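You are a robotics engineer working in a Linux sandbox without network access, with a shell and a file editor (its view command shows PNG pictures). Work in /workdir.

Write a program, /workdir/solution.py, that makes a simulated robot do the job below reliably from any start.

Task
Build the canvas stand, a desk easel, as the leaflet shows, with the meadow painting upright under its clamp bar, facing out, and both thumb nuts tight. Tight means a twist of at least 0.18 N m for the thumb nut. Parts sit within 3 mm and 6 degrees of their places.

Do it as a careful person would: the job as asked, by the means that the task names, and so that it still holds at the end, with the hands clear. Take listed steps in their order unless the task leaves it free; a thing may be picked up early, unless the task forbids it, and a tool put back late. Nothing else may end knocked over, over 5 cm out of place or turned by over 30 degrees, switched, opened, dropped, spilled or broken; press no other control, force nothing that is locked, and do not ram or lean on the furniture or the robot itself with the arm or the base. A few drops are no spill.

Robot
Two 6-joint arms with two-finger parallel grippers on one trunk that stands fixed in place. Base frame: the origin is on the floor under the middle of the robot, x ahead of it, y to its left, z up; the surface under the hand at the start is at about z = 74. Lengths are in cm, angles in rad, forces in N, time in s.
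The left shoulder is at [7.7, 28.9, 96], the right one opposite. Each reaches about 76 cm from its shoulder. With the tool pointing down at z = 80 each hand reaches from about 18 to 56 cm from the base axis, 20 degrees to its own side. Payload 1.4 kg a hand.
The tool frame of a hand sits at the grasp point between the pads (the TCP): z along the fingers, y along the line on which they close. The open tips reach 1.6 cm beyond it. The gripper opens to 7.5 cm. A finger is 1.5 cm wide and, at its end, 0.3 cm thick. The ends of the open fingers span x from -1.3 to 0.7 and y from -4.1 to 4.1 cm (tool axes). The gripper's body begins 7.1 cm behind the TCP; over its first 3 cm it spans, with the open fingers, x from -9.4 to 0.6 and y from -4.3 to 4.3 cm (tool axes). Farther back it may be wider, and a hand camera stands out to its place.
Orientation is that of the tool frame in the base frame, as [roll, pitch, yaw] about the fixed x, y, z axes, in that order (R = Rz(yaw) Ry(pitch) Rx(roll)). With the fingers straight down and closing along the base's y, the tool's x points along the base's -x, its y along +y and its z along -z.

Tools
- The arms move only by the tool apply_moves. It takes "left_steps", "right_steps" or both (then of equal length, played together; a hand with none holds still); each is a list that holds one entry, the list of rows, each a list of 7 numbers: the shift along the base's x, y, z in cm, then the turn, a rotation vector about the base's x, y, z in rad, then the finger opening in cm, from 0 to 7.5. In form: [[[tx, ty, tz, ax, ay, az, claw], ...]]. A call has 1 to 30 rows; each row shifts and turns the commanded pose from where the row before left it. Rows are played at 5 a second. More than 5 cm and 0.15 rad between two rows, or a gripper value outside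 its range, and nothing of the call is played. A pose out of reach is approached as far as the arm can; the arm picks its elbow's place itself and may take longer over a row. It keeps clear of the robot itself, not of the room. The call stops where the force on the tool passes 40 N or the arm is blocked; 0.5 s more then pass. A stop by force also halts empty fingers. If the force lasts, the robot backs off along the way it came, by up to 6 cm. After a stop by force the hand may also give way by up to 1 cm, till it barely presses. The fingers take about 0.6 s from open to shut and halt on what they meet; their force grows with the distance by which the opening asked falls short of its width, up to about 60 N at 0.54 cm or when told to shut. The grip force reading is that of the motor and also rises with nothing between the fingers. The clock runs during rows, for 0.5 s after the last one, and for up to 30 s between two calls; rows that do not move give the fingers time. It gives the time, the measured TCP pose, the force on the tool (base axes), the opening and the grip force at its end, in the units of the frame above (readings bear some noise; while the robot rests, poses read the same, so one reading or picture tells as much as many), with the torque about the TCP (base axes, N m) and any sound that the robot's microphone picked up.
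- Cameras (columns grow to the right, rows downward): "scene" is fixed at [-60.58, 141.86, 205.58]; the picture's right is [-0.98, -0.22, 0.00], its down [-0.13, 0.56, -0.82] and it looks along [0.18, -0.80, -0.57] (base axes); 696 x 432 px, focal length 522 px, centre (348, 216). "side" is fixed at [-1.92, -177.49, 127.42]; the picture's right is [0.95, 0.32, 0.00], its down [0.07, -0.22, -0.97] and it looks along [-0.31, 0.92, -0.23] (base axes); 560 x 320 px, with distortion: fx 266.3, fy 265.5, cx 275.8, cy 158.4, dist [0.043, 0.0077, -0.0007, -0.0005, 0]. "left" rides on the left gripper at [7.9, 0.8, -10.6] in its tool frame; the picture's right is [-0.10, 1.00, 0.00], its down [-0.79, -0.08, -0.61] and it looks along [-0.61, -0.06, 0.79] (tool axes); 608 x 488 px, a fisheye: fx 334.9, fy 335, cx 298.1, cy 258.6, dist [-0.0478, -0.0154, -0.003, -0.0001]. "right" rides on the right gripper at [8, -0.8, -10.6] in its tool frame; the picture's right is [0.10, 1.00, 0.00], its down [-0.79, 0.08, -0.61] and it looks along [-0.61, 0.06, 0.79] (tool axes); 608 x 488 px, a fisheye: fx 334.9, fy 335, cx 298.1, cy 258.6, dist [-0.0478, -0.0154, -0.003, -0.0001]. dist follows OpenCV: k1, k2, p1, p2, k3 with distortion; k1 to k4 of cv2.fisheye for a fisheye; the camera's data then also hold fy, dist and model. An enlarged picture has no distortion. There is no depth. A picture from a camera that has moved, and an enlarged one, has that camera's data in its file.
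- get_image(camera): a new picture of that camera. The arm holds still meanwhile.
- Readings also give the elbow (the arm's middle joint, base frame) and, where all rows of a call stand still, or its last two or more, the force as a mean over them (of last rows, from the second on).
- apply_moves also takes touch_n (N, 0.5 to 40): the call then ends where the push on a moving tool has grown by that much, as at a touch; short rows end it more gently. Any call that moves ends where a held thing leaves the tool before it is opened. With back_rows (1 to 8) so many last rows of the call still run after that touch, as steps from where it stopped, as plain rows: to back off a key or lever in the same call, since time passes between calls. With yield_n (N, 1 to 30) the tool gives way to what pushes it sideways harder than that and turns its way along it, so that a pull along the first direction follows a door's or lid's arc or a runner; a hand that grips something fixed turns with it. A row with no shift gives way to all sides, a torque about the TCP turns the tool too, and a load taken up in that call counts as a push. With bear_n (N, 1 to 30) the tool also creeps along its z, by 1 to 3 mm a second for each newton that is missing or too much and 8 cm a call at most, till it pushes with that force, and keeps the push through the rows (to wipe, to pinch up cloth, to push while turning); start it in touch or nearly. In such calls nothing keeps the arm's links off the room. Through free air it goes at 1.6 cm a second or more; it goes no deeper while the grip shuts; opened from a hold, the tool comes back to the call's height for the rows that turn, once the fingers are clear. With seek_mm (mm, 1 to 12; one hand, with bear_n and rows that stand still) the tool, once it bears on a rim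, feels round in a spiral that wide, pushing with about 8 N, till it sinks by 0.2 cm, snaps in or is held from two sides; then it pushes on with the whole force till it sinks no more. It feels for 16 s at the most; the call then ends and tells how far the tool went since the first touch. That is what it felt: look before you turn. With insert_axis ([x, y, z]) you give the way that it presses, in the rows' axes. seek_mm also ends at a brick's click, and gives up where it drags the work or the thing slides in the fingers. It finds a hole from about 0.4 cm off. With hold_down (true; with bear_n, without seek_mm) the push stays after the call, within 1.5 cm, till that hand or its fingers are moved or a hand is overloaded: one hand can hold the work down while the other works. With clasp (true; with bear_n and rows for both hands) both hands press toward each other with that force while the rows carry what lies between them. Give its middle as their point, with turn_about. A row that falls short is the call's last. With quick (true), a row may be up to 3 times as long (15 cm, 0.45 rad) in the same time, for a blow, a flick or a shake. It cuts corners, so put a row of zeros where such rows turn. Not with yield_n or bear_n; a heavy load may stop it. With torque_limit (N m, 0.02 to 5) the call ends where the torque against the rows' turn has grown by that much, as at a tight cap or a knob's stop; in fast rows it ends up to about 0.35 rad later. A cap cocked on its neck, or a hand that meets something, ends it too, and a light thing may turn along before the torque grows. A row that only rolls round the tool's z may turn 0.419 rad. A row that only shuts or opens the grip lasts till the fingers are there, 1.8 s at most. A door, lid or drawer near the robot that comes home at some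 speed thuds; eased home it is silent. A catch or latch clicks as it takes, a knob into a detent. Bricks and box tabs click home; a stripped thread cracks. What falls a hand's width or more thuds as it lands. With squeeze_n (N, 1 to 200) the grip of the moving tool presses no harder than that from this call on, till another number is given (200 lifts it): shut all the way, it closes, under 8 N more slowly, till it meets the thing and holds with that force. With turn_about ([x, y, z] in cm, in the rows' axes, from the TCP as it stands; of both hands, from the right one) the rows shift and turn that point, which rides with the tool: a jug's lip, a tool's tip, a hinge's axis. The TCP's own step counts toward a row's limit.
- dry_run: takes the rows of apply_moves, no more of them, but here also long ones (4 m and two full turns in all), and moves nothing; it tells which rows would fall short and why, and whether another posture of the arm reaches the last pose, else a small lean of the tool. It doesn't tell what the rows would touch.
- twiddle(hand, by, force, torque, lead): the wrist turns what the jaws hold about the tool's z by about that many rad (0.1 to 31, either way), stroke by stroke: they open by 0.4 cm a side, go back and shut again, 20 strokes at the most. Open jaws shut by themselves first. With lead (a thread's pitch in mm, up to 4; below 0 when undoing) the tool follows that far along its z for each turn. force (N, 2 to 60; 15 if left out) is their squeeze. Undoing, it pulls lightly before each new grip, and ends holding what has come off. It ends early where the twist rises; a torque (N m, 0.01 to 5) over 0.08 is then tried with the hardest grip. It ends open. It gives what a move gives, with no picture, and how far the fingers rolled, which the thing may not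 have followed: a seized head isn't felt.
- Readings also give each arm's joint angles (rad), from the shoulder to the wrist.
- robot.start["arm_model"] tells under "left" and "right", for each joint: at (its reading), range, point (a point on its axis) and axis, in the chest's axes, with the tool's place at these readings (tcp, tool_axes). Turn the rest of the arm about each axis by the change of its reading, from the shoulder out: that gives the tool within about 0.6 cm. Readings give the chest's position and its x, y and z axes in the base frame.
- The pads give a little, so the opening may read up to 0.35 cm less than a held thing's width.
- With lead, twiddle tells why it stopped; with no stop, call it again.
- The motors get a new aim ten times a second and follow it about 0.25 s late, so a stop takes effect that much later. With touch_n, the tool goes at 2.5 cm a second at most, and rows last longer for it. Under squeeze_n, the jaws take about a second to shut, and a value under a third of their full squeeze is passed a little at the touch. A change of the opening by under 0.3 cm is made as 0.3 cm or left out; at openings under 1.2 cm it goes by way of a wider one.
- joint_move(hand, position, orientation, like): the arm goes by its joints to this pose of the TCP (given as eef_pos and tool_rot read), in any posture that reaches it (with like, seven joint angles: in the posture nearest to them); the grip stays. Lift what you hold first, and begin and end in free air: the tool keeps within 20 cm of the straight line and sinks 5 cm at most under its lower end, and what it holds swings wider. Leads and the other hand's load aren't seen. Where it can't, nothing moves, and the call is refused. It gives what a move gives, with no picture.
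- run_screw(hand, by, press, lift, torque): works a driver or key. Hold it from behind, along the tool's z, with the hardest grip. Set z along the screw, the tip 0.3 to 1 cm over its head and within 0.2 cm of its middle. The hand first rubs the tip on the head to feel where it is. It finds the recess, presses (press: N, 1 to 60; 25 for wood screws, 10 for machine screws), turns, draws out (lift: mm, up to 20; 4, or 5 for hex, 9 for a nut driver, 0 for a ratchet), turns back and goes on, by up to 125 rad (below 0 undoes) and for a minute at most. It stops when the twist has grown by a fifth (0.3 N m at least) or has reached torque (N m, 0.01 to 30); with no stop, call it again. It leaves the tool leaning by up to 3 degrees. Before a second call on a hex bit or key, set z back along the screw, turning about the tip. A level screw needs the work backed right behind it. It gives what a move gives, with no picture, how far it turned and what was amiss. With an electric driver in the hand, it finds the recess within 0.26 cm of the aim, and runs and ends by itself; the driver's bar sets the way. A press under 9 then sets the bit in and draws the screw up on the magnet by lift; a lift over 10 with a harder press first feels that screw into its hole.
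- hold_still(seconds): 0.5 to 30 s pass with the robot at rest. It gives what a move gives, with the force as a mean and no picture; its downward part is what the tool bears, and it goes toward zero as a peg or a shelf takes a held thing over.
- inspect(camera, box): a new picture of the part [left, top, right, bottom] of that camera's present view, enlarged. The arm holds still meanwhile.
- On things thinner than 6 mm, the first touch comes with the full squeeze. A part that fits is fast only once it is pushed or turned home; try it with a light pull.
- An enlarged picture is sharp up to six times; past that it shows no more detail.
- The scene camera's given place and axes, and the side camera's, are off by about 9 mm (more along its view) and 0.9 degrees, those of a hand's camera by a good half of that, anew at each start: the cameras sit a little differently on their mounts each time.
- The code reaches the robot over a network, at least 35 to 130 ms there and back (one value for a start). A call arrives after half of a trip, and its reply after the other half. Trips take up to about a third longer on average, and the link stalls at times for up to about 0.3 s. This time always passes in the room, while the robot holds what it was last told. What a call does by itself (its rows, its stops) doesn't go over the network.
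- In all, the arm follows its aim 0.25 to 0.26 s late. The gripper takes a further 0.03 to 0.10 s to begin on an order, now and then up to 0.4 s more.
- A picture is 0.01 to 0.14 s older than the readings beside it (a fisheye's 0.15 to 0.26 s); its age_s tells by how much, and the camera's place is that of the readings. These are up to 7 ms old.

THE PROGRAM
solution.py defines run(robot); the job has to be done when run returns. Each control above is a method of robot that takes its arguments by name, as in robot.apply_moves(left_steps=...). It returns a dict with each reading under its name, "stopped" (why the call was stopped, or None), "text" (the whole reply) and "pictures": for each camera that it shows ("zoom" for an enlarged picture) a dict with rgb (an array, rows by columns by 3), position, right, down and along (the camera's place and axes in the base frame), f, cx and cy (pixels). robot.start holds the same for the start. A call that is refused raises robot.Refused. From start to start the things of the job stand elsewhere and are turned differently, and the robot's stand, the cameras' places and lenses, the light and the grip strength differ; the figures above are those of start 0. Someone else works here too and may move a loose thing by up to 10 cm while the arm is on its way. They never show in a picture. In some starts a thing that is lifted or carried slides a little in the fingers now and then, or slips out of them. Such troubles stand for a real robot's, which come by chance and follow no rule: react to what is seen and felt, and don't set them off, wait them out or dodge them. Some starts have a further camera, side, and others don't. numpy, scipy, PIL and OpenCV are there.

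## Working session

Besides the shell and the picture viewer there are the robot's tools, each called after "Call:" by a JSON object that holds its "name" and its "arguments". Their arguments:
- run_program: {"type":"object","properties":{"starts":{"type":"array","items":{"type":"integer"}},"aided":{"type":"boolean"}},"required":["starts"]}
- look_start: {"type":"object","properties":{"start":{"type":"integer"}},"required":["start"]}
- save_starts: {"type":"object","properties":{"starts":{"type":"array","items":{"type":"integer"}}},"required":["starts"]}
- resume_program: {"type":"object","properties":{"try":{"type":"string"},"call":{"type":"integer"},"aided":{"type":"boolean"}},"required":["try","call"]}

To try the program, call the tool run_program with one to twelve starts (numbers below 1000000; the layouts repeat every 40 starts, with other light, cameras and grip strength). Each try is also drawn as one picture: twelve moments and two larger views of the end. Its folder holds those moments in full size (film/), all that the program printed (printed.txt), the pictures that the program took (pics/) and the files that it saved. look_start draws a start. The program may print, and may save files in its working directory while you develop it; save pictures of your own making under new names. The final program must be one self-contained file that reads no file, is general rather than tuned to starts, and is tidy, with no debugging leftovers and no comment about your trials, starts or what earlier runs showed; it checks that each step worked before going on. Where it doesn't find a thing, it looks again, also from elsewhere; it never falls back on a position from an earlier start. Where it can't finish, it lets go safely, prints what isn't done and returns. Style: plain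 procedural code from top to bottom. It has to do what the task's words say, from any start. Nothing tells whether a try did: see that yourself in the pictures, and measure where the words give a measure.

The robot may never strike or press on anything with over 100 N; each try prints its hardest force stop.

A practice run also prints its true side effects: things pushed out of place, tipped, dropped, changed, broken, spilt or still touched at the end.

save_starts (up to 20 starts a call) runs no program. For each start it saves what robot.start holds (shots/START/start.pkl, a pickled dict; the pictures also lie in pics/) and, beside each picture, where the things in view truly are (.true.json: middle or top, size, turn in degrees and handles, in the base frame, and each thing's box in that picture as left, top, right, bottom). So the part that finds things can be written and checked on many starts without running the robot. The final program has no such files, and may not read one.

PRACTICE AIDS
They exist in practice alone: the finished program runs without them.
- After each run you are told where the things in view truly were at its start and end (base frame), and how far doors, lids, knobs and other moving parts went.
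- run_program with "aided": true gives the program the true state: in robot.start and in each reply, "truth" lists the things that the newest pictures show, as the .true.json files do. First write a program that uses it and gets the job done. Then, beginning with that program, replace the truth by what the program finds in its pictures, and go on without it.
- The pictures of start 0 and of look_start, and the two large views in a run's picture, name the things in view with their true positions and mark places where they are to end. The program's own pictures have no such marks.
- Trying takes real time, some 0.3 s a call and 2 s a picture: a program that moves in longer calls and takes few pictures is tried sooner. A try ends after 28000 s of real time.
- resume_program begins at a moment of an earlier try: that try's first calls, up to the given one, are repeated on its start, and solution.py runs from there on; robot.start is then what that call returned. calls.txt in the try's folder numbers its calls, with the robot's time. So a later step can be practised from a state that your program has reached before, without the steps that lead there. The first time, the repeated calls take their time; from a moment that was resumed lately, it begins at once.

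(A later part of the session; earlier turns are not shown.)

View /workdir/tmp/b.png

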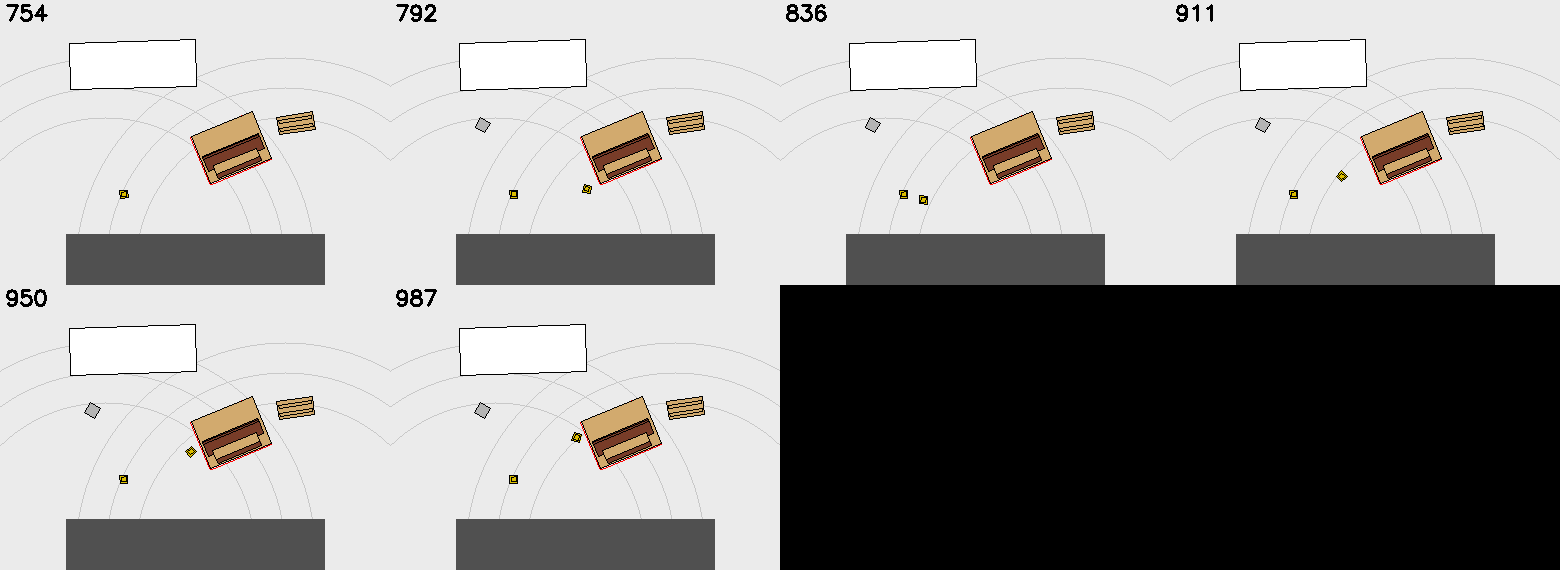

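```bash
cd /workdir; cat dev/crop.py; grep -E 'discover nut 1|claw' runs/027_start1/dbg.txt | awk '{ if (match($0,/^\[ *[0-9]+/)) n=substr($0,2,RLENGTH-1)+0; if (n>=742 && n<=1000) print }' | grep -v '7.50' | cut -c1-90 | uniq -f2 | head -70; python3 dev/crop.py 027_start1 "nut 1" 742 960
```

```text
# crop.py RUN NAME from to [cols] : enlarged crops round a thing (before absorb), no overlay
import sys; sys.path.insert(0,'/workdir/dev')
from tools import *
r,name,a,b=sys.argv[1],sys.argv[2],int(sys.argv[3]),int(sys.argv[4]); ims=[]
for n in st_list(r):
    if not a<=n<=b: continue
    h,lens,st,_,_=pickle.load(open(f'{run_dir(r)}/st/{n:04d}.pkl','rb')); vars(S).update(st)
    if name not in S.things: continue
    p=placed(inv(camera_chain(h,S.x)[0]),middle_of(name)[None])[0]; u=project(lens,p); w=max(20,lens['f']*2.3*form_of(name).reach/length(p))
    if p[2]<0 or not(0<u[0]<lens['rgb'].shape[1] and 0<u[1]<lens['rgb'].shape[0]): continue
    im=cv2.warpAffine(lens['rgb'][:,:,::-1],np.array([[-110/w,0,110+u[0]*110/w],[0,-110/w,110+u[1]*110/w]]),(220,220),flags=cv2.INTER_CUBIC)
    im=(255*(im/255)**0.75).astype(np.uint8)
    cv2.putText(im,f'{n} {h[0]} up={where(name)[2,2]:.1f}',(2,14),0,0.5,(255,0,255),1); ims.append(im)
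mont(ims,'/workdir/tmp/b.png',int(sys.argv[5]) if len(sys.argv)>5 else 7)
[ 742 1196.0]   claw right 4.40 -> 4.39 0.0
[ 750 1217.6]   claw right 0.00 -> 2.48 30.4
[ 758 1235.1]   discover nut 1 True [ 0.  0. -1.] 
[ 761 1240.4]   discover nut 1 True [-0. -0. -1.] 
[ 762 1243.9]   claw right 4.40 -> 4.39 0.1
[ 770 1257.4]   claw right 0.00 -> 2.51 31.2
[ 778 1273.7]   discover nut 1 True [ 0. -0. -1.] 
[ 787 1291.0]   discover nut 1 True [-0.  0.  1.] 
[ 787 1291.0]   discover nut 1 False  
[ 792 1301.4]   discover nut 1 True [-0.  0. -1.] 
[ 794 1316.8]   claw right 2.50 -> 2.54 0.0
[ 797 1321.9]   claw right 0.00 -> 0.0 36.6
[ 804 1338.8]   claw right 2.50 -> 2.51 0.1
[ 808 1345.3]   discover nut 1 True [-0. -0. -1.] nut 1:(1.3,0.2,-0.0)
[ 809 1349.7]   claw left 4.40 -> 4.36 0.0
[ 822 1373.0]   claw left 0.00 -> 2.51 29.8
[ 831 1391.7]   claw left 3.81 -> 3.8 0.0
[ 836 1398.9]   discover nut 1 True [-0.  0. -1.] nut 1:(1.5,0.3,-0.0)
[ 837 1402.6]   claw left 4.40 -> 4.39 0.1
[ 844 1412.0]   claw left 0.00 -> 2.54 30.6
[ 852 1431.4]   claw left 3.84 -> 3.83 0.1
[ 899 1562.7]   claw left 4.40 -> 4.39 0.0
[ 908 1572.6]   claw left 0.00 -> 2.54 31.3
[ 919 1595.8]   claw left 3.84 -> 3.83 0.2
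[ 925 1604.6]   discover nut 1 True [-0.  0. -1.] 
[ 926 1608.3]   claw right 4.40 -> 4.39 0.0
[ 935 1629.8]   claw right 0.00 -> 2.51 30.8
[ 945 1647.6]   claw right 3.81 -> 3.8 0.1
[ 950 1655.4]   discover nut 1 True [-0.  0. -1.] nut 1:(1.3,0.0,-0.0)
[ 951 1658.3]   claw left 4.40 -> 4.39 0.0
[ 960 1672.0]   claw right 4.40 -> 4.39 0.0
[ 970 1690.1]   claw right 0.00 -> 2.48 30.0
[ 982 1711.1]   claw right 3.78 -> 3.8 0.1
[ 987 1724.2]   discover nut 1 True [ 0. -0. -1.] 
[ 988 1727.0]   claw left 4.40 -> 4.39 0.0
```

View /workdir/tmp/b.png

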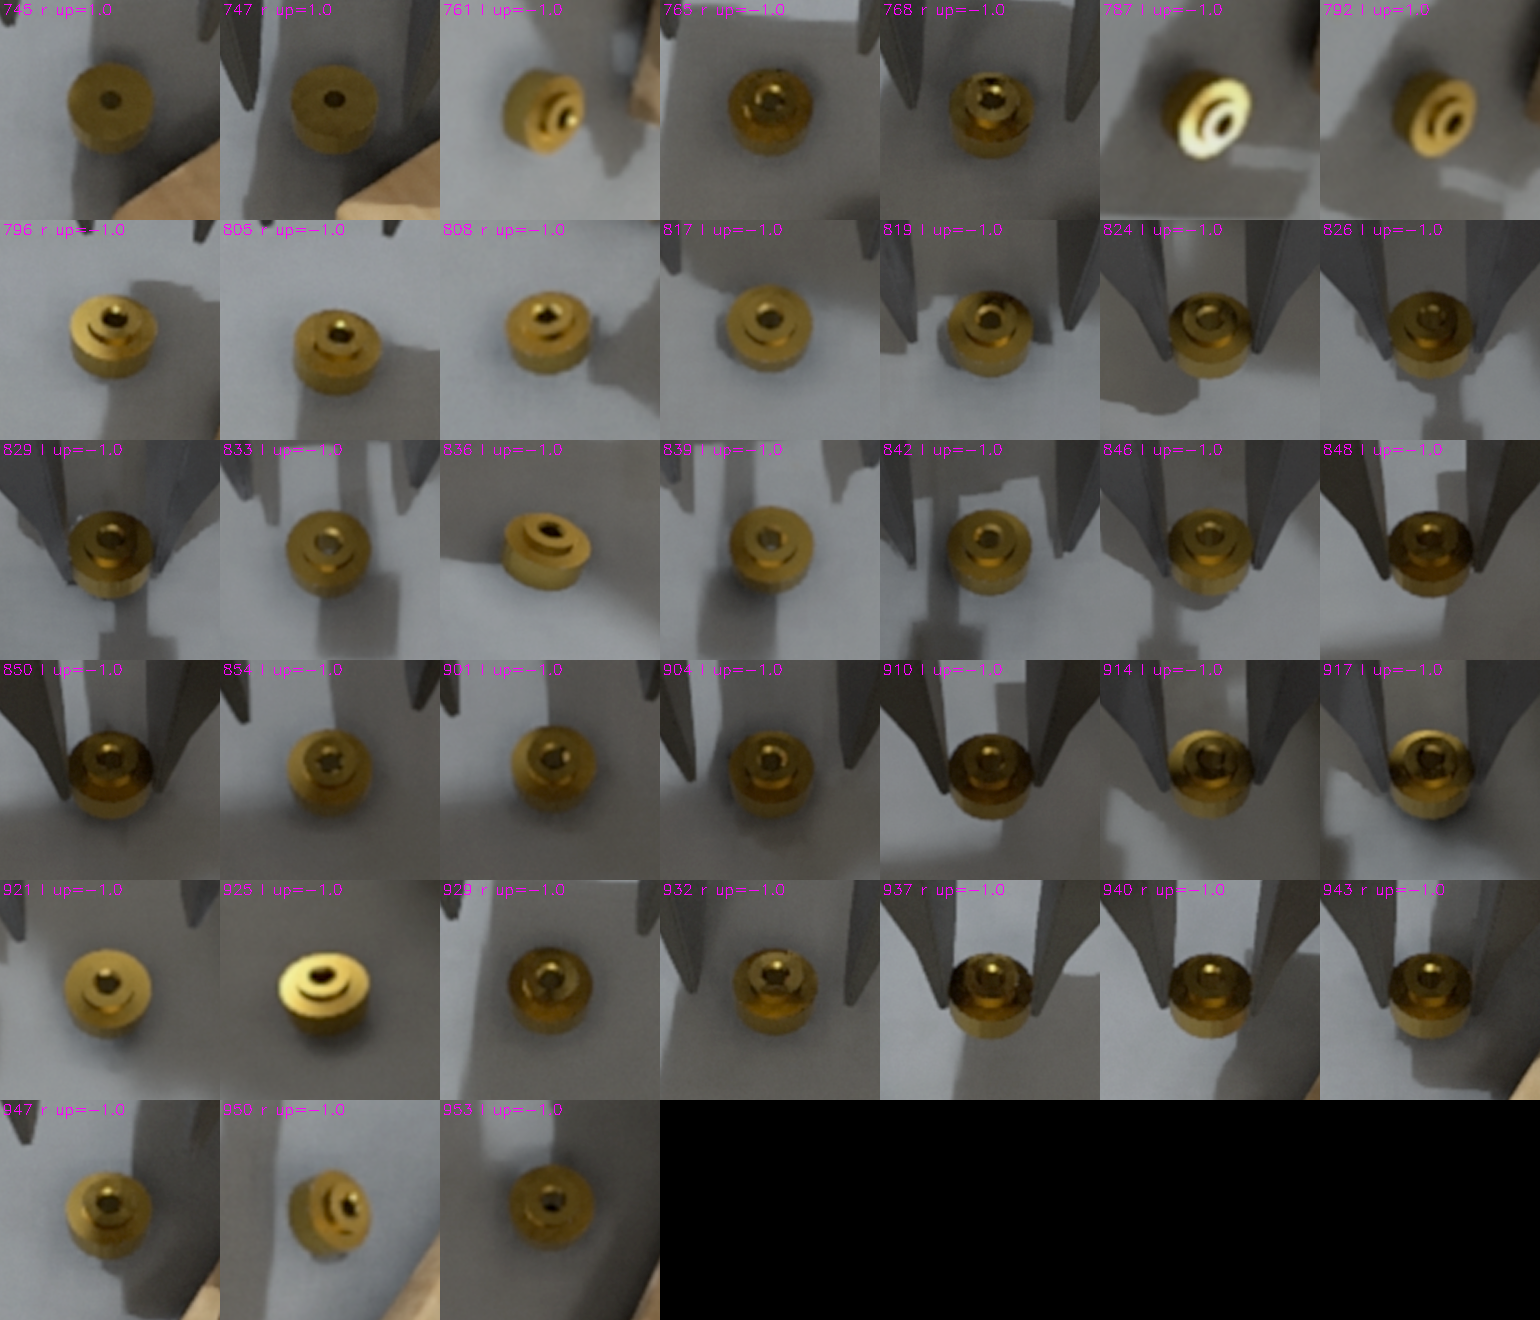

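```bash
cd /workdir; wc -l src/*.py; cat src/1_geometry.py src/2_shapes.py
```

```text
   128 src/1_geometry.py
   202 src/2_shapes.py
    81 src/3_arms.py
   134 src/4_estimate.py
   400 src/5_vision.py
   141 src/6_planning.py
   209 src/6b_grips.py
   129 src/7_motion.py
   533 src/8_steps.py
   198 src/8b_mount.py
    83 src/8c_screw.py
    65 src/9_main.py
  2303 total
"""Build the canvas stand with the meadow painting in it.

The hand cameras find the parts by fitting their shapes to the pictures; the same fits calibrate
both arms.  A small planner picks arms, grasps and paths.  Every step is checked by sight or feel.
Lengths are in cm, angles in rad, forces in N; poses are 4 x 4 matrices and may come in stacks.
"""
from contextlib import suppress
from copy import deepcopy
from types import SimpleNamespace

import cv2
import numpy as np
from scipy.sparse.csgraph import dijkstra
from scipy.spatial.transform import Rotation

PI = np.pi
EYE = np.eye(4)
HANDS = ("left", "right")
OTHER = {"left": "right", "right": "left"}
SIDE = {"left": 1, "right": -1}
TABLE_Z = 74.0

S = SimpleNamespace()  # everything the program knows; filled by begin()


class Trouble(Exception):
    """A step did not work out; the text says what went wrong."""


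# ------------------------------------------------------------------------------------ geometry

def length(v):
    return np.sqrt((np.asarray(v) ** 2).sum(-1))


def unit(v):
    return np.asarray(v) / (length(v)[..., None] + 1e-12)


def dot(a, b):
    return (a * b).sum(-1)


def skew(v):
    return np.cross(np.eye(3), np.asarray(v)[..., None, :])


def nudge(step):
    """Pose from six numbers: a rotation vector and a shift."""
    step = np.asarray(step, float)
    angle = length(step[..., :3])[..., None, None]
    K = skew(unit(step[..., :3]))
    T = np.zeros(step.shape[:-1] + (4, 4))
    T[..., :3, :3] = np.eye(3) + np.sin(angle) * K + (1 - np.cos(angle)) * (K @ K)
    T[..., :3, 3] = step[..., 3:]
    T[..., 3, 3] = 1
    return T


def step_of(T):
    """The six numbers that nudge() turns into this pose."""
    turn = Rotation.from_matrix(T[..., :3, :3].reshape(-1, 3, 3)).as_rotvec()
    return np.concatenate([turn.reshape(T.shape[:-2] + (3,)), T[..., :3, 3]], -1)


def at(x=0.0, y=0.0, z=0.0):
    place = np.stack(np.broadcast_arrays(x, y, z), -1)
    T = np.tile(EYE, place.shape[:-1] + (1, 1))
    T[..., :3, 3] = place
    return T


def turn(axis, angle):
    """Rotation about the x, y or z axis (0, 1 or 2)."""
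    i, j = (axis + 1) % 3, (axis + 2) % 3
    T = np.tile(EYE, np.shape(angle) + (1, 1))
    T[..., i, i] = T[..., j, j] = np.cos(angle)
    T[..., j, i] = np.sin(angle)
    T[..., i, j] = -T[..., j, i]
    return T


def inv(T):
    out = np.array(T)
    out[..., :3, :3] = np.swapaxes(T[..., :3, :3], -1, -2)
    out[..., :3, 3] = -(out[..., :3, :3] @ T[..., :3, 3:])[..., 0]
    return out


def rotated(T, vectors):
    return vectors @ np.swapaxes(T[..., :3, :3], -1, -2)


def placed(T, points):
    return rotated(T, points) + T[..., None, :3, 3]


def adjoint(T):
    """Carries a small step from the axes of T to the axes that T is given in."""
    R = T[:3, :3]
    return np.block([[R, np.zeros((3, 3))], [skew(T[:3, 3]) @ R, R]])


def aimed(place, z, x):
    """Pose whose z points along z, with its x as near to x as can be."""
    place, z, x = np.broadcast_arrays(place, unit(z), x)
    x = unit(x - z * dot(x, z)[..., None])
    T = np.tile(EYE, z.shape[:-1] + (1, 1))
    T[..., :3, :] = np.stack([x, np.cross(z, x), z, place], -1)
    return T


def between(A, B, share):
    """Poses on the straight way from A to B."""
    return A @ nudge(np.multiply.outer(share, step_of(inv(A) @ B)))


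def apart(A, B):
    """Distance and angle between poses."""
    step = step_of(inv(A) @ B)
    return length(step[..., 3:]), length(step[..., :3])


def grid(*ranges):
    """Every combination of the values, as one flat array for each range."""
    return [a.ravel() for a in np.meshgrid(*ranges, indexing="ij")]


# ------------------------------------------------------------------------------------ the things

# Colours as (brightness, red over green, green over blue) in logarithms, relative to the table.
COLOURS = {
    "table": ((-0.15, 0.02, 0.03), (0.35, 0.06, 0.08)),
    "wood": ((0.10, 0.22, 0.41), (0.42, 0.065, 0.11)),
    "walnut": ((-0.62, 0.42, 0.33), (0.42, 0.10, 0.14)),
    "green": ((-0.35, -0.22, 0.25), (0.45, 0.08, 0.10)),
    "brass": ((-0.20, 0.26, 0.92), (0.55, 0.10, 0.21)),
    "meadow": ((-0.30, -0.17, 0.76), (0.45, 0.12, 0.23)),
    "sky": ((0.00, -0.20, -0.15), (0.40, 0.09, 0.09)),
    "paper": ((0.60, 0.04, 0.08), (0.25, 0.06, 0.08)),
    "dark": ((-1.30, 0.00, 0.00), (0.35, 0.10, 0.12)),
}
CLASSES = list(COLOURS) + ["pale", None]
ZERO = np.zeros(3)
X, Y, Z = np.eye(3)


def line(a, b, out, face, other=ZERO, radius=0.0, colour=None, gap=0.9):
    """Samples along an edge: centre, tangent, outward, the two face normals, radius, colour."""
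    a, b = np.array(a, float), np.array(b, float)
    count = int(np.clip(length(b - a) / gap + 1, 2, 16))
    rim = min(0.25, 0.25 * length(b - a)) * unit(b - a)
    return [np.r_[p, unit(b - a), out, face, other, radius, CLASSES.index(colour)]
            for p in np.linspace(a + rim, b - rim, count)]


def circle(centre, radius, face, outward, colour, round_off=0.0, count=20):
    """Samples round the outer (outward 1) or the inner (outward -1) rim of a flat face."""
    rows = []
    for a in np.arange(count) * 2 * PI / count:
        ray = np.array([np.cos(a), np.sin(a), 0])
        wall = ray if outward > 0 and not round_off else ZERO
        rows.append(np.r_[centre + radius * ray, np.cross(Z, ray), outward * ray, face, wall, round_off,
                          CLASSES.index(colour)])
    return rows


def moved(rows, T):
    rows = np.array(rows)
    vectors = rotated(T, rows[:, 3:15].reshape(-1, 3)).reshape(-1, 12)
    return list(np.hstack([placed(T, rows[:, :3]), vectors, rows[:, 15:]]))


def box(T, size, colour, bevel=0.03):
    half, rows = np.array(size) / 2, []
    for k, a, b in zip(*grid(range(3), (-1, 1), (-1, 1))):
        along, face, other = np.eye(3)[k], a * np.eye(3)[k - 1], b * np.eye(3)[k - 2]
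        mid = (face + other) * (half - bevel)
        rows += line(mid - along * half, mid + along * half, unit(face + other), face, other, bevel, colour)
    return SimpleNamespace(pose=T, half=half, corner=0.0, rows=moved(rows, T))


def drum(low, high, radius, colour):
    rows = circle(high * Z, radius, Z, 1, colour) + circle(low * Z, radius, -Z, 1, colour)
    if radius < 0.5:
        rows = []
    for face, other in ((X, Y), (Y, -X), (-X, -Y), (-Y, X)):
        rows += line(low * Z, high * Z, unit(face + other), face, other, radius, colour, 0.5)
    half = np.array([radius, radius, (high - low) / 2])
    return SimpleNamespace(pose=at(z=(low + high) / 2), half=half, corner=radius, rows=rows)


def square_hole(T, wide, deep, colour, face=Z):
    rows = []
    for out, along in ((X, Y), (-X, Y), (Y, X), (-Y, X)):
        half = np.array([wide, deep, 0]) / 2
        rows += line((-out - along) * half, (-out + along) * half, out, face, colour=colour, gap=0.5)
    return moved(rows, T)


def depth_to(poses, half, corner, points):
    """Signed distance of points (..., n, 3) from each of k solids, as (..., k, n)."""
    local = np.abs(placed(inv(poses), points[..., None, :, :])) - half[:, None]
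    a, b = local[..., 0] + corner[:, None], local[..., 1] + corner[:, None]
    flat = np.hypot(np.maximum(a, 0), np.maximum(b, 0)) + np.minimum(np.maximum(a, b), 0) - corner[:, None]
    tall = local[..., 2]
    return np.hypot(np.maximum(flat, 0), np.maximum(tall, 0)) + np.minimum(np.maximum(flat, tall), 0)


def shape(solids, marks=(), lies=(EYE,), twins=(EYE,), flip=None):
    """A rigid thing.  lies: the ways it can rest on the table, the usual one first;
    twins: the turns that leave it unchanged; flip: a turn that leaves it looking much the same."""
    form = SimpleNamespace(poses=np.array([s.pose for s in solids]), half=np.array([s.half for s in solids]),
                           corner=np.array([s.corner for s in solids]), twins=np.array(twins), flip=flip)
    rows = np.array([row for s in solids for row in s.rows])
    tips = rows[:, :3] + rows[:, 15:16] * unit(rows[:, 9:12] + rows[:, 12:15])
    form.skin = tips
    for k in (9, 12):
        beyond = tips + 0.2 * rows[:, k:k + 3] - 0.1 * rows[:, 21 - k:24 - k]
        keep = depth_to(form.poses, form.half, form.corner, beyond).min(0) > 0
        rows, tips = rows[keep], tips[keep]
    rows = np.vstack([rows, *marks])
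    form.centre, form.tangent, form.out, form.face, form.other = rows[:, :15].reshape(-1, 5, 3).swapaxes(0, 1)
    form.radius, form.colour = rows[:, 15], rows[:, 16].astype(int)
    form.middle = (form.skin.min(0) + form.skin.max(0)) / 2
    form.reach = length(form.skin - form.middle).max()
    form.lies = []
    for way in lies:
        middle = rotated(way, form.middle)
        form.lies.append(at(-middle[0], -middle[1], TABLE_Z - rotated(way, form.skin)[:, 2].min()) @ way)
    return form


def bar(size, offset, hole, colour, extra=(), **traits):
    """A cross bar; its origin is on the underside, midway between the two holes."""
    marks = []
    for x, (z, face) in ((x, top) for x in (-6, 6) for top in ((size[2], Z), (0, -Z))):
        if len(hole) == 2:
            marks += square_hole(at(x, 0, z), *hole, colour, face)
        else:
            marks += circle(np.array([x, 0, z]), hole[0] / 2, face, -1, colour, count=10)
    return shape([box(at(0, offset, size[2] / 2), size, colour), *extra], marks, **traits)


LEAN = np.radians(10)
RISE = at(0, 2.7, 6.2) @ turn(0, -LEAN)  # midway between the socket mouths, z along the uprights
RING = at(7.5, -5.68, 2.0)
REST_FLOOR = 0.8  # the painting stands this high in its rest
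HALF_TURN = turn(2, PI)
ROLLS = turn(0, np.array([0, PI, PI / 2, -PI / 2]))
SPINS = turn(2, np.arange(24) * PI / 12)
LEAFLET_SHEET = at(0, -9.5, 0.2) @ turn(0, -PI / 6)


def finger_outline():
    """The edges of the open fingers that the hand's own camera sees against the table."""
    outer = ((0.54, 0.37, 1.35), (0.56, 0.62, -0.1), (0.58, 0.78, -1.15), (0.6, 1.33, -2.55), (0.63, 2.26, -4.85))
    inner = ((-1.17, 0.07, 1.1), (-1.5, 0.02, 0.45), (-2.85, 0.08, -1.2), (-4.2, 0.18, -2.6))
    rows = []
    for side in (-1, 1):
        for corners, out in ((outer, side * Y), (inner, -side * Y)):
            corners = (np.array(corners) + 3.75 * Y) * (1, side, 1)
            for a, b in zip(corners, corners[1:]):
                rows += line(a, b, out, X, colour="dark", gap=0.3)
        rows += line((0.52, 3.8 * side, 1.5), (0.52, 4.05 * side, 1.5), Z, X, colour="dark")
    return rows


def all_shapes():
    sockets = [box(RISE @ at(x, 0, -2.3), (3.6, 2.7, 4.6), "wood", 0.08) for x in (-6, 6)]
    mouths = square_hole(RISE @ at(-6), 2.08, 1.28, "wood") + square_hole(RISE @ at(6), 2.08, 1.28, "wood")
    ring = [row for way in (1, -1) for row in circle(RING[:3, 3] + 0.3 * Z, 2.25, Z, way, "brass", 0.25)]
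    # A long outward vector marks a soft border: it is judged by its colours and not fitted as an edge.
    scenery = (line((-8, -0.8, 7.3), (8, -0.8, 7.3), 5 * Z, -Y, colour="meadow", gap=1.5)
               + line((-8, -0.8, 13), (3, -0.8, 13), 4 * Z, -Y, colour="sky", gap=1.5)
               + line((-9, -0.8, 1), (-9, -0.8, 6), -1.5 * X, -Y, colour="meadow", gap=0.6)
               + line((9, -0.8, 1), (9, -0.8, 6), 1.5 * X, -Y, colour="meadow", gap=0.6))
    return {
        "base": shape([box(at(z=1), (22, 17, 2), "wood", 0.15), *sockets], mouths + ring, flip=HALF_TURN),
        "upright": shape([box(at(z=6), (2, 1.2, 12), "wood", 0.08), box(at(z=16.35), (1.4, 1.2, 8.7), "wood", 0.08),
                          drum(20.7, 23.1, 0.3, None)], lies=[turn(0, -PI / 2), turn(1, PI / 2)],
                         twins=(EYE, HALF_TURN), flip=at(z=20.7) @ turn(0, PI)),
        "ledge": bar((20, 5.2, 1.4), -1.3, (2.08, 1.28), "walnut", lies=ROLLS, flip=at(y=-2.6) @ HALF_TURN,
                     extra=[box(at(0, -3.58, 1.75), (20, 0.64, 0.7), "walnut", 0.1)]),
        "back rail": bar((15.6, 2.7, 1.8), 0, (1.48, 1.28), "wood", lies=ROLLS[[0, 2]],
                         twins=(EYE, HALF_TURN)),
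        "clamp bar": bar((15.6, 5.1, 1.4), -1.2, (1.48, 1.28), "green", lies=ROLLS, flip=at(y=-2.4) @ HALF_TURN,
                         extra=[box(at(0, y, -0.3), (15.6, 0.45, 0.6), "green") for y in (1.12, -3.52)]),
        "head rail": bar((15.6, 2.4, 1.2), 0, (0.8,), "walnut", lies=ROLLS[[0, 2]], twins=(EYE, HALF_TURN)),
        "nut": shape([drum(0.4, 1.4, 1.3, "brass"), drum(0, 0.4, 0.8, "brass")],
                     circle(1.4 * Z, 0.33, Z, -1, None, count=8) + circle(ZERO, 0.33, -Z, -1, None, count=8),
                     lies=ROLLS[:3], twins=SPINS),
        "cup": shape([drum(0, 4.2, 1.85, "pale")], circle(4.2 * Z, 1.52, Z, -1, "pale"), lies=ROLLS[:3], twins=SPINS),
        "painting": shape([box(at(z=6.5), (18, 1.6, 13), None, 0.05)], scenery, lies=ROLLS[[0, 3, 2]]),
        "rest": shape([box(at(z=0.4), (12, 6, 0.8), "wood", 0.12)]
                      + [box(at(0, y, 1.8), (11, 1.0, 2), "wood", 0.12) for y in (-1.4, 1.4)]),
        "fingers": shape([box(at(-4.4, 0, -8.1), (10, 10, 2), None)], finger_outline()),
        "leaflet": shape([box(LEAFLET_SHEET @ at(0, 0.2, 15.05), (42, 0.4, 30.1), "paper")]),
    }


SHAPES = all_shapes()
KINDS = {"leaflet": "leaflet", "base": "base", "painting": "painting", "rest": "rest", "ledge": "ledge",
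         "clamp bar": "clamp bar", "upright 1": "upright", "upright 2": "upright", "back rail": "back rail",
         "head rail": "head rail", "cup": "cup", "nut 1": "nut", "nut 2": "nut"}
UPRIGHTS = ("upright 1", "upright 2")
BARS = ("ledge", "back rail", "clamp bar", "head rail")
NUTS = ("nut 1", "nut 2")

SOCKET_DEPTH = 3.6
SHOULDER, NECK, STUD = np.array([12, 20.7, 23.1]) - SOCKET_DEPTH  # the steps of an upright, over its socket
PAINTING_TOP = 14.3
THREAD = 0.7  # a nut slides down its stud to this height before the thread takes it
PIVOT = at(z=-SOCKET_DEPTH / 2)
LEANING = RISE @ PIVOT @ turn(0, -0.033) @ inv(PIVOT)  # the uprights sink back as far as their sockets allow
# Where each part ends up on the base, and the heights over that place at which it meets a closer fit.
SEATS = {
    "upright 1": (RISE @ at(-6, 0, -SOCKET_DEPTH), [SOCKET_DEPTH]),
    "upright 2": (RISE @ at(6, 0, -SOCKET_DEPTH), [SOCKET_DEPTH]),
    "ledge": (RISE, [STUD, NECK, SHOULDER]),
    "back rail": (LEANING @ at(z=SHOULDER), [STUD - SHOULDER, NECK - SHOULDER]),
    "painting": (RISE @ at(0, -2.2, 1.4), [0.7]),
    "clamp bar": (LEANING @ at(z=PAINTING_TOP), [STUD - PAINTING_TOP, NECK - PAINTING_TOP]),
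    "head rail": (LEANING @ at(z=NECK), [STUD - NECK]),
    "nut 1": (LEANING @ at(-6, 0, NECK + 1.2), [STUD - NECK - 1.2]),
    "nut 2": (LEANING @ at(6, 0, NECK + 1.2), [STUD - NECK - 1.2]),
    "cup": (RING, [0.6]),
}
```

```bash
cd /workdir; cat src/0*.py src/3_arms.py src/4_estimate.py
```

```text
# ------------------------------------------------------------------------------------ the arms

JOINT_AXES = (2, 1, 1, 1, 2, 0)
LINKS = (EYE, at(2, 0, 0), at(0, 0, 26.4) @ turn(1, -PI / 2), at(24.5, 0, 6), at(7.4, 0, 0), EYE)
FLANGE = at(16.63, 0, -4.4) @ turn(1, PI / 2)
UPPER_ARM, FOREARM, ELBOW_BEND = 26.4, np.hypot(24.5, 6), np.arctan2(6, 24.5)
JOINT_LOW = np.array([-2.0, -1.536, 0.035, -1.536, -1.536, -2.059])
JOINT_HIGH = np.array([2.0, 2.059, 3.054, 1.536, 1.536, 2.059])


def arm_frames(root, joints):
    """The frames of the six joints and of the tool."""
    frames, T = [], root
    for k, axis in enumerate(JOINT_AXES):
        T = T @ LINKS[k] @ turn(axis, joints[..., k])
        frames.append(T)
    return frames + [T @ FLANGE]


def arm_joints(root, T):
    """Joint angles for tool poses, and how far the wrist stays short of a stretched arm."""
    T = inv(root) @ T @ inv(FLANGE)
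    wrist = T[..., :3, 3]
    yaw = np.arctan2(wrist[..., 1], wrist[..., 0])
    A = turn(2, -yaw) @ T
    pitch = np.arctan2(-A[..., 2, 0], A[..., 0, 0])
    out = A[..., 0, 3] - 2 - 7.4 * np.cos(pitch)
    up = wrist[..., 2] + 7.4 * np.sin(pitch)
    span = np.hypot(out, up)
    bend = np.arccos(np.clip((span ** 2 - UPPER_ARM ** 2 - FOREARM ** 2) / (2 * UPPER_ARM * FOREARM), -1, 1))
    shoulder = np.arctan2(out, up) - np.arctan2(FOREARM * np.sin(bend), UPPER_ARM + FOREARM * np.cos(bend))
    elbow = bend + ELBOW_BEND
    joints = [yaw, shoulder, elbow, pitch - shoulder - elbow + PI / 2,
              np.arcsin(np.clip(A[..., 1, 0], -1, 1)), np.arctan2(-A[..., 1, 2], A[..., 1, 1])]
    return np.stack(joints, -1), UPPER_ARM + FOREARM - span


def read_joints(reply, hand):
    q, s = reply[hand + "_joint angles"], -SIDE[hand]
    return np.array([s * q[0], q[1], q[3], q[4], s * (PI / 2 - q[5]), s * q[6]])


def hand_balls():
    """Balls (centre, radius, finger side) that fill the gripper, in the tool's axes."""
    balls = []
    for z, radius in ((1.42, 0.17), (0.6, 0.24), (-0.3, 0.33), (-1.3, 0.45), (-2.5, 0.63), (-3.7, 0.85), (-5.0, 1.1), (-6.6, 1.25)):
        back = max(-1.1 + 1.13 * (z - 1.42), -9.9)
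        for x, side in zip(*grid(np.linspace(back + radius, 0.6 - radius, 3 + (z < 0) + (z < -3)), (-1, 1))):
            balls.append((x, side * radius, z, radius, side))
        balls += [(back + 0.5, side * (2 * radius - 0.4), z, 0.4, side) for side in (-1, 1) if radius > 0.6]
    balls += [(x, y, -8.2, 1.3, 0) for x, y in zip(*grid(np.linspace(-8.2, -0.6, 4), np.linspace(-4, 4, 4)))]
    balls += [(-0.3, y, -7.1, 0.8, 0) for y in np.linspace(-3, 3, 6)] + [(-4.4, 0, z, 3.2, 0) for z in (-11.5, -15)]
    balls += [(x, 0, -12, 0.7, 0) for x in (0, 1.5, 3, 4.5, 6)] + [(8.4, 0, -11.3, 1.9, 0)]
    return np.array(balls)


HAND_BALLS = hand_balls()
PAD = np.array([-0.35, 0, 0.9])  # the middle of the pads' tips
ARM_BALLS = ((1, 0, 0, 4.5), (1, 0, 7, 3.8), (1, 0, 14, 4.0), (1, 0, 18, 4.0), (1, 0, 22, 4.2), (2, 0, 0, 5.0),
             (2, 4, 1, 4.3), (2, 4, 6, 3.8), (2, 9, 4, 4.5), (2, 14, 5, 4.0), (2, 19, 6, 3.5), (3, 0, 0, 4.0),
             (3, 4, 4, 3.5), (4, 0, 0, 3.3), (4, 0, 4.5, 3.3), (4, 0, 8, 3.3))  # joint, x, z, radius
BALL_RADII = np.r_[HAND_BALLS[:, 3], [ball[3] for ball in ARM_BALLS]]


def gripper_points(opening):
    return HAND_BALLS[:, :3] + np.multiply.outer(np.asarray(opening) / 2, HAND_BALLS[:, 4:] * Y)


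def true_frames(hand, joints):
    """The frames of an arm at true joint angles, with the errors of its root and its flange."""
    frames = arm_frames(true_root(hand), joints)
    return frames[:-1] + [frames[-1] @ nudge(S.x[ARM_SLOT[hand]][12:18])]


def ball_centres(hand, joints, opening):
    """Where the balls of a whole arm are at these true joint angles."""
    frames = true_frames(hand, joints)
    links = [placed(frames[k], np.array([[x, 0, z]], float)) for k, x, z, _ in ARM_BALLS]
    return np.concatenate([placed(frames[-1], gripper_points(opening))] + links, -2)


# ------------------------------------------------------------------------------------ what is where
# One Kalman filter holds the errors of both arms and the poses of all things.  An arm has six rows of
# six: joint offsets, errors of its root and its flange, sag under weight, camera mount, passing drift.

ARM_SLOT = {"left": slice(0, 36), "right": slice(36, 72)}
SLOT = {name: slice(72 + 6 * k, 78 + 6 * k) for k, name in enumerate(KINDS)}
STATE = 72 + 6 * len(KINDS)
DRIFT = np.array([0.0015, 0.0015, 0.002, 0.003, 0.003, 0.003])
SAG = np.array([0, 0.5, 0.7, 9, 6, 0]) * 1e-4
ARM_SPREAD = np.r_[[0.04] * 6, [0.015] * 3, [0.4] * 3, [0.01] * 3, [0.15] * 3,
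                   0, 1e-4, 1.5e-4, 5e-4, 5e-4, 8e-4, [0.008] * 3, 0.3, 0.35, 0.6, DRIFT]


def spread(angles, shifts, axes=EYE):
    """Covariance of a pose from its spreads about and along the given axes."""
    A = np.kron(np.eye(2), axes[:3, :3])
    return A @ np.diag(np.r_[np.broadcast_to(angles, 3), np.broadcast_to(shifts, 3)] ** 2) @ A.T


def shifted(covariance, T):
    """A covariance given in the axes of T, in the axes that T is given in."""
    return adjoint(T) @ covariance @ adjoint(T).T


def table_spread(T, angle, shift):
    """Covariance, in its own axes, of a thing that lies on the table."""
    return spread((0.002, 0.002, angle), (shift, shift, 0.02), inv(T))


def note_joints(hand, joints):
    """Take a new joint reading; the drift fades as the arm moves."""
    arm = S.arm[hand]
    change = np.abs(joints - arm.joints).max()
    keep = np.exp(-change / 0.15) * (0.85 if change > 0 else 1)
    drift = np.arange(STATE)[ARM_SLOT[hand]][30:]
    S.x[drift] *= keep
    S.P[drift] *= keep
    S.P[:, drift] *= keep
    S.P[drift, drift] += (1 - keep ** 2) * DRIFT ** 2
    frames = arm_frames(arm.root, joints)
    masses = ((2, frames[2][:3, 3]), (3, frames[3][:3, 3]), (6, (frames[6] @ at(-3, 0, -12))[:3, 3]))
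    arm.joints = joints
    arm.lever = np.array([sum(np.cross(place - frames[k][:3, 3], -Z) @ frames[k][:3, axis]
                              for link, place in masses if link > k) for k, axis in enumerate(JOINT_AXES)])


def true_root(hand):
    return S.arm[hand].root @ nudge(S.x[ARM_SLOT[hand]][6:12])


def true_joints(hand, x=None):
    offsets, _, _, sag, _, drift = (S.x if x is None else x)[ARM_SLOT[hand]].reshape(6, 6)
    return S.arm[hand].joints + offsets + (SAG + sag) * S.arm[hand].lever + drift


def chain(name, x):
    """World pose of a hand or thing in state x, and how it shifts and turns with that state."""
    if name == "table":
        return EYE, np.zeros((6, STATE))
    if name in HANDS:
        errors = x[ARM_SLOT[name]].reshape(6, 6)
        root = S.arm[name].root @ nudge(errors[1])
        frames = arm_frames(root, true_joints(name, x))
        T = frames[-1] @ nudge(errors[2])
        axes = np.stack([adjoint(F)[:, axis] for F, axis in zip(frames, JOINT_AXES)], 1)
        J = np.zeros((6, STATE))
        J[:, ARM_SLOT[name]] = np.hstack([axes, adjoint(root), adjoint(T), axes * S.arm[name].lever,
                                          np.zeros((6, 6)), axes])
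        return T, J
    thing = S.things[name]
    T, J = chain(thing.parent, x)
    T = T @ thing.pose @ nudge(x[SLOT[name]])
    J[:, SLOT[name]] += adjoint(T)
    return T, J


def camera_chain(hand, x):
    T, J = chain(hand, x)
    mount = np.arange(STATE)[ARM_SLOT[hand]][24:30]
    T = T @ S.arm[hand].mount @ nudge(x[mount])
    J[:, mount] += adjoint(T)
    return T, J


def where(name):
    return chain(name, S.x)[0]


def form_of(name):
    return SHAPES[KINDS.get(name, "fingers")]


def middle_of(name):
    return placed(where(name), form_of(name).middle[None])[0]


def put(name, parent, T, covariance):
    """Start the belief about a thing anew: it is at world pose T and moves with its parent."""
    S.things[name] = SimpleNamespace(parent=parent, pose=inv(where(parent)) @ T, firm=False, trust=2)
    slot = SLOT[name]
    S.x[slot] = S.P[slot] = S.P[:, slot] = 0
    S.P[slot, slot] = covariance


def loosen(name, covariance):
    S.P[SLOT[name], SLOT[name]] += covariance
    S.things[name].firm = False


def retwin(name, twin):
    """Describe a symmetric thing by another of its equal poses."""
    S.things[name].pose = S.things[name].pose @ twin
    A, slot = adjoint(inv(twin)), SLOT[name]
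    S.P[slot] = A @ S.P[slot]
    S.P[:, slot] = S.P[:, slot] @ A.T


def forget(name):
    """Count a thing as lost.  One that lay on the table is still kept clear of there, until it is found again."""
    S.last_seen[name] = SimpleNamespace(pose=where(name), parent=S.things[name].parent)
    del S.things[name]


def commit(x, P):
    S.x, S.P = x.copy(), (P + P.T) / 2
    for name, thing in S.things.items():
        thing.pose = thing.pose @ nudge(S.x[SLOT[name]])
        S.x[SLOT[name]] = 0


def children(parent):
    return [name for name, thing in S.things.items() if thing.parent == parent]

cat: 'src/0*.py': No such file or directory
```

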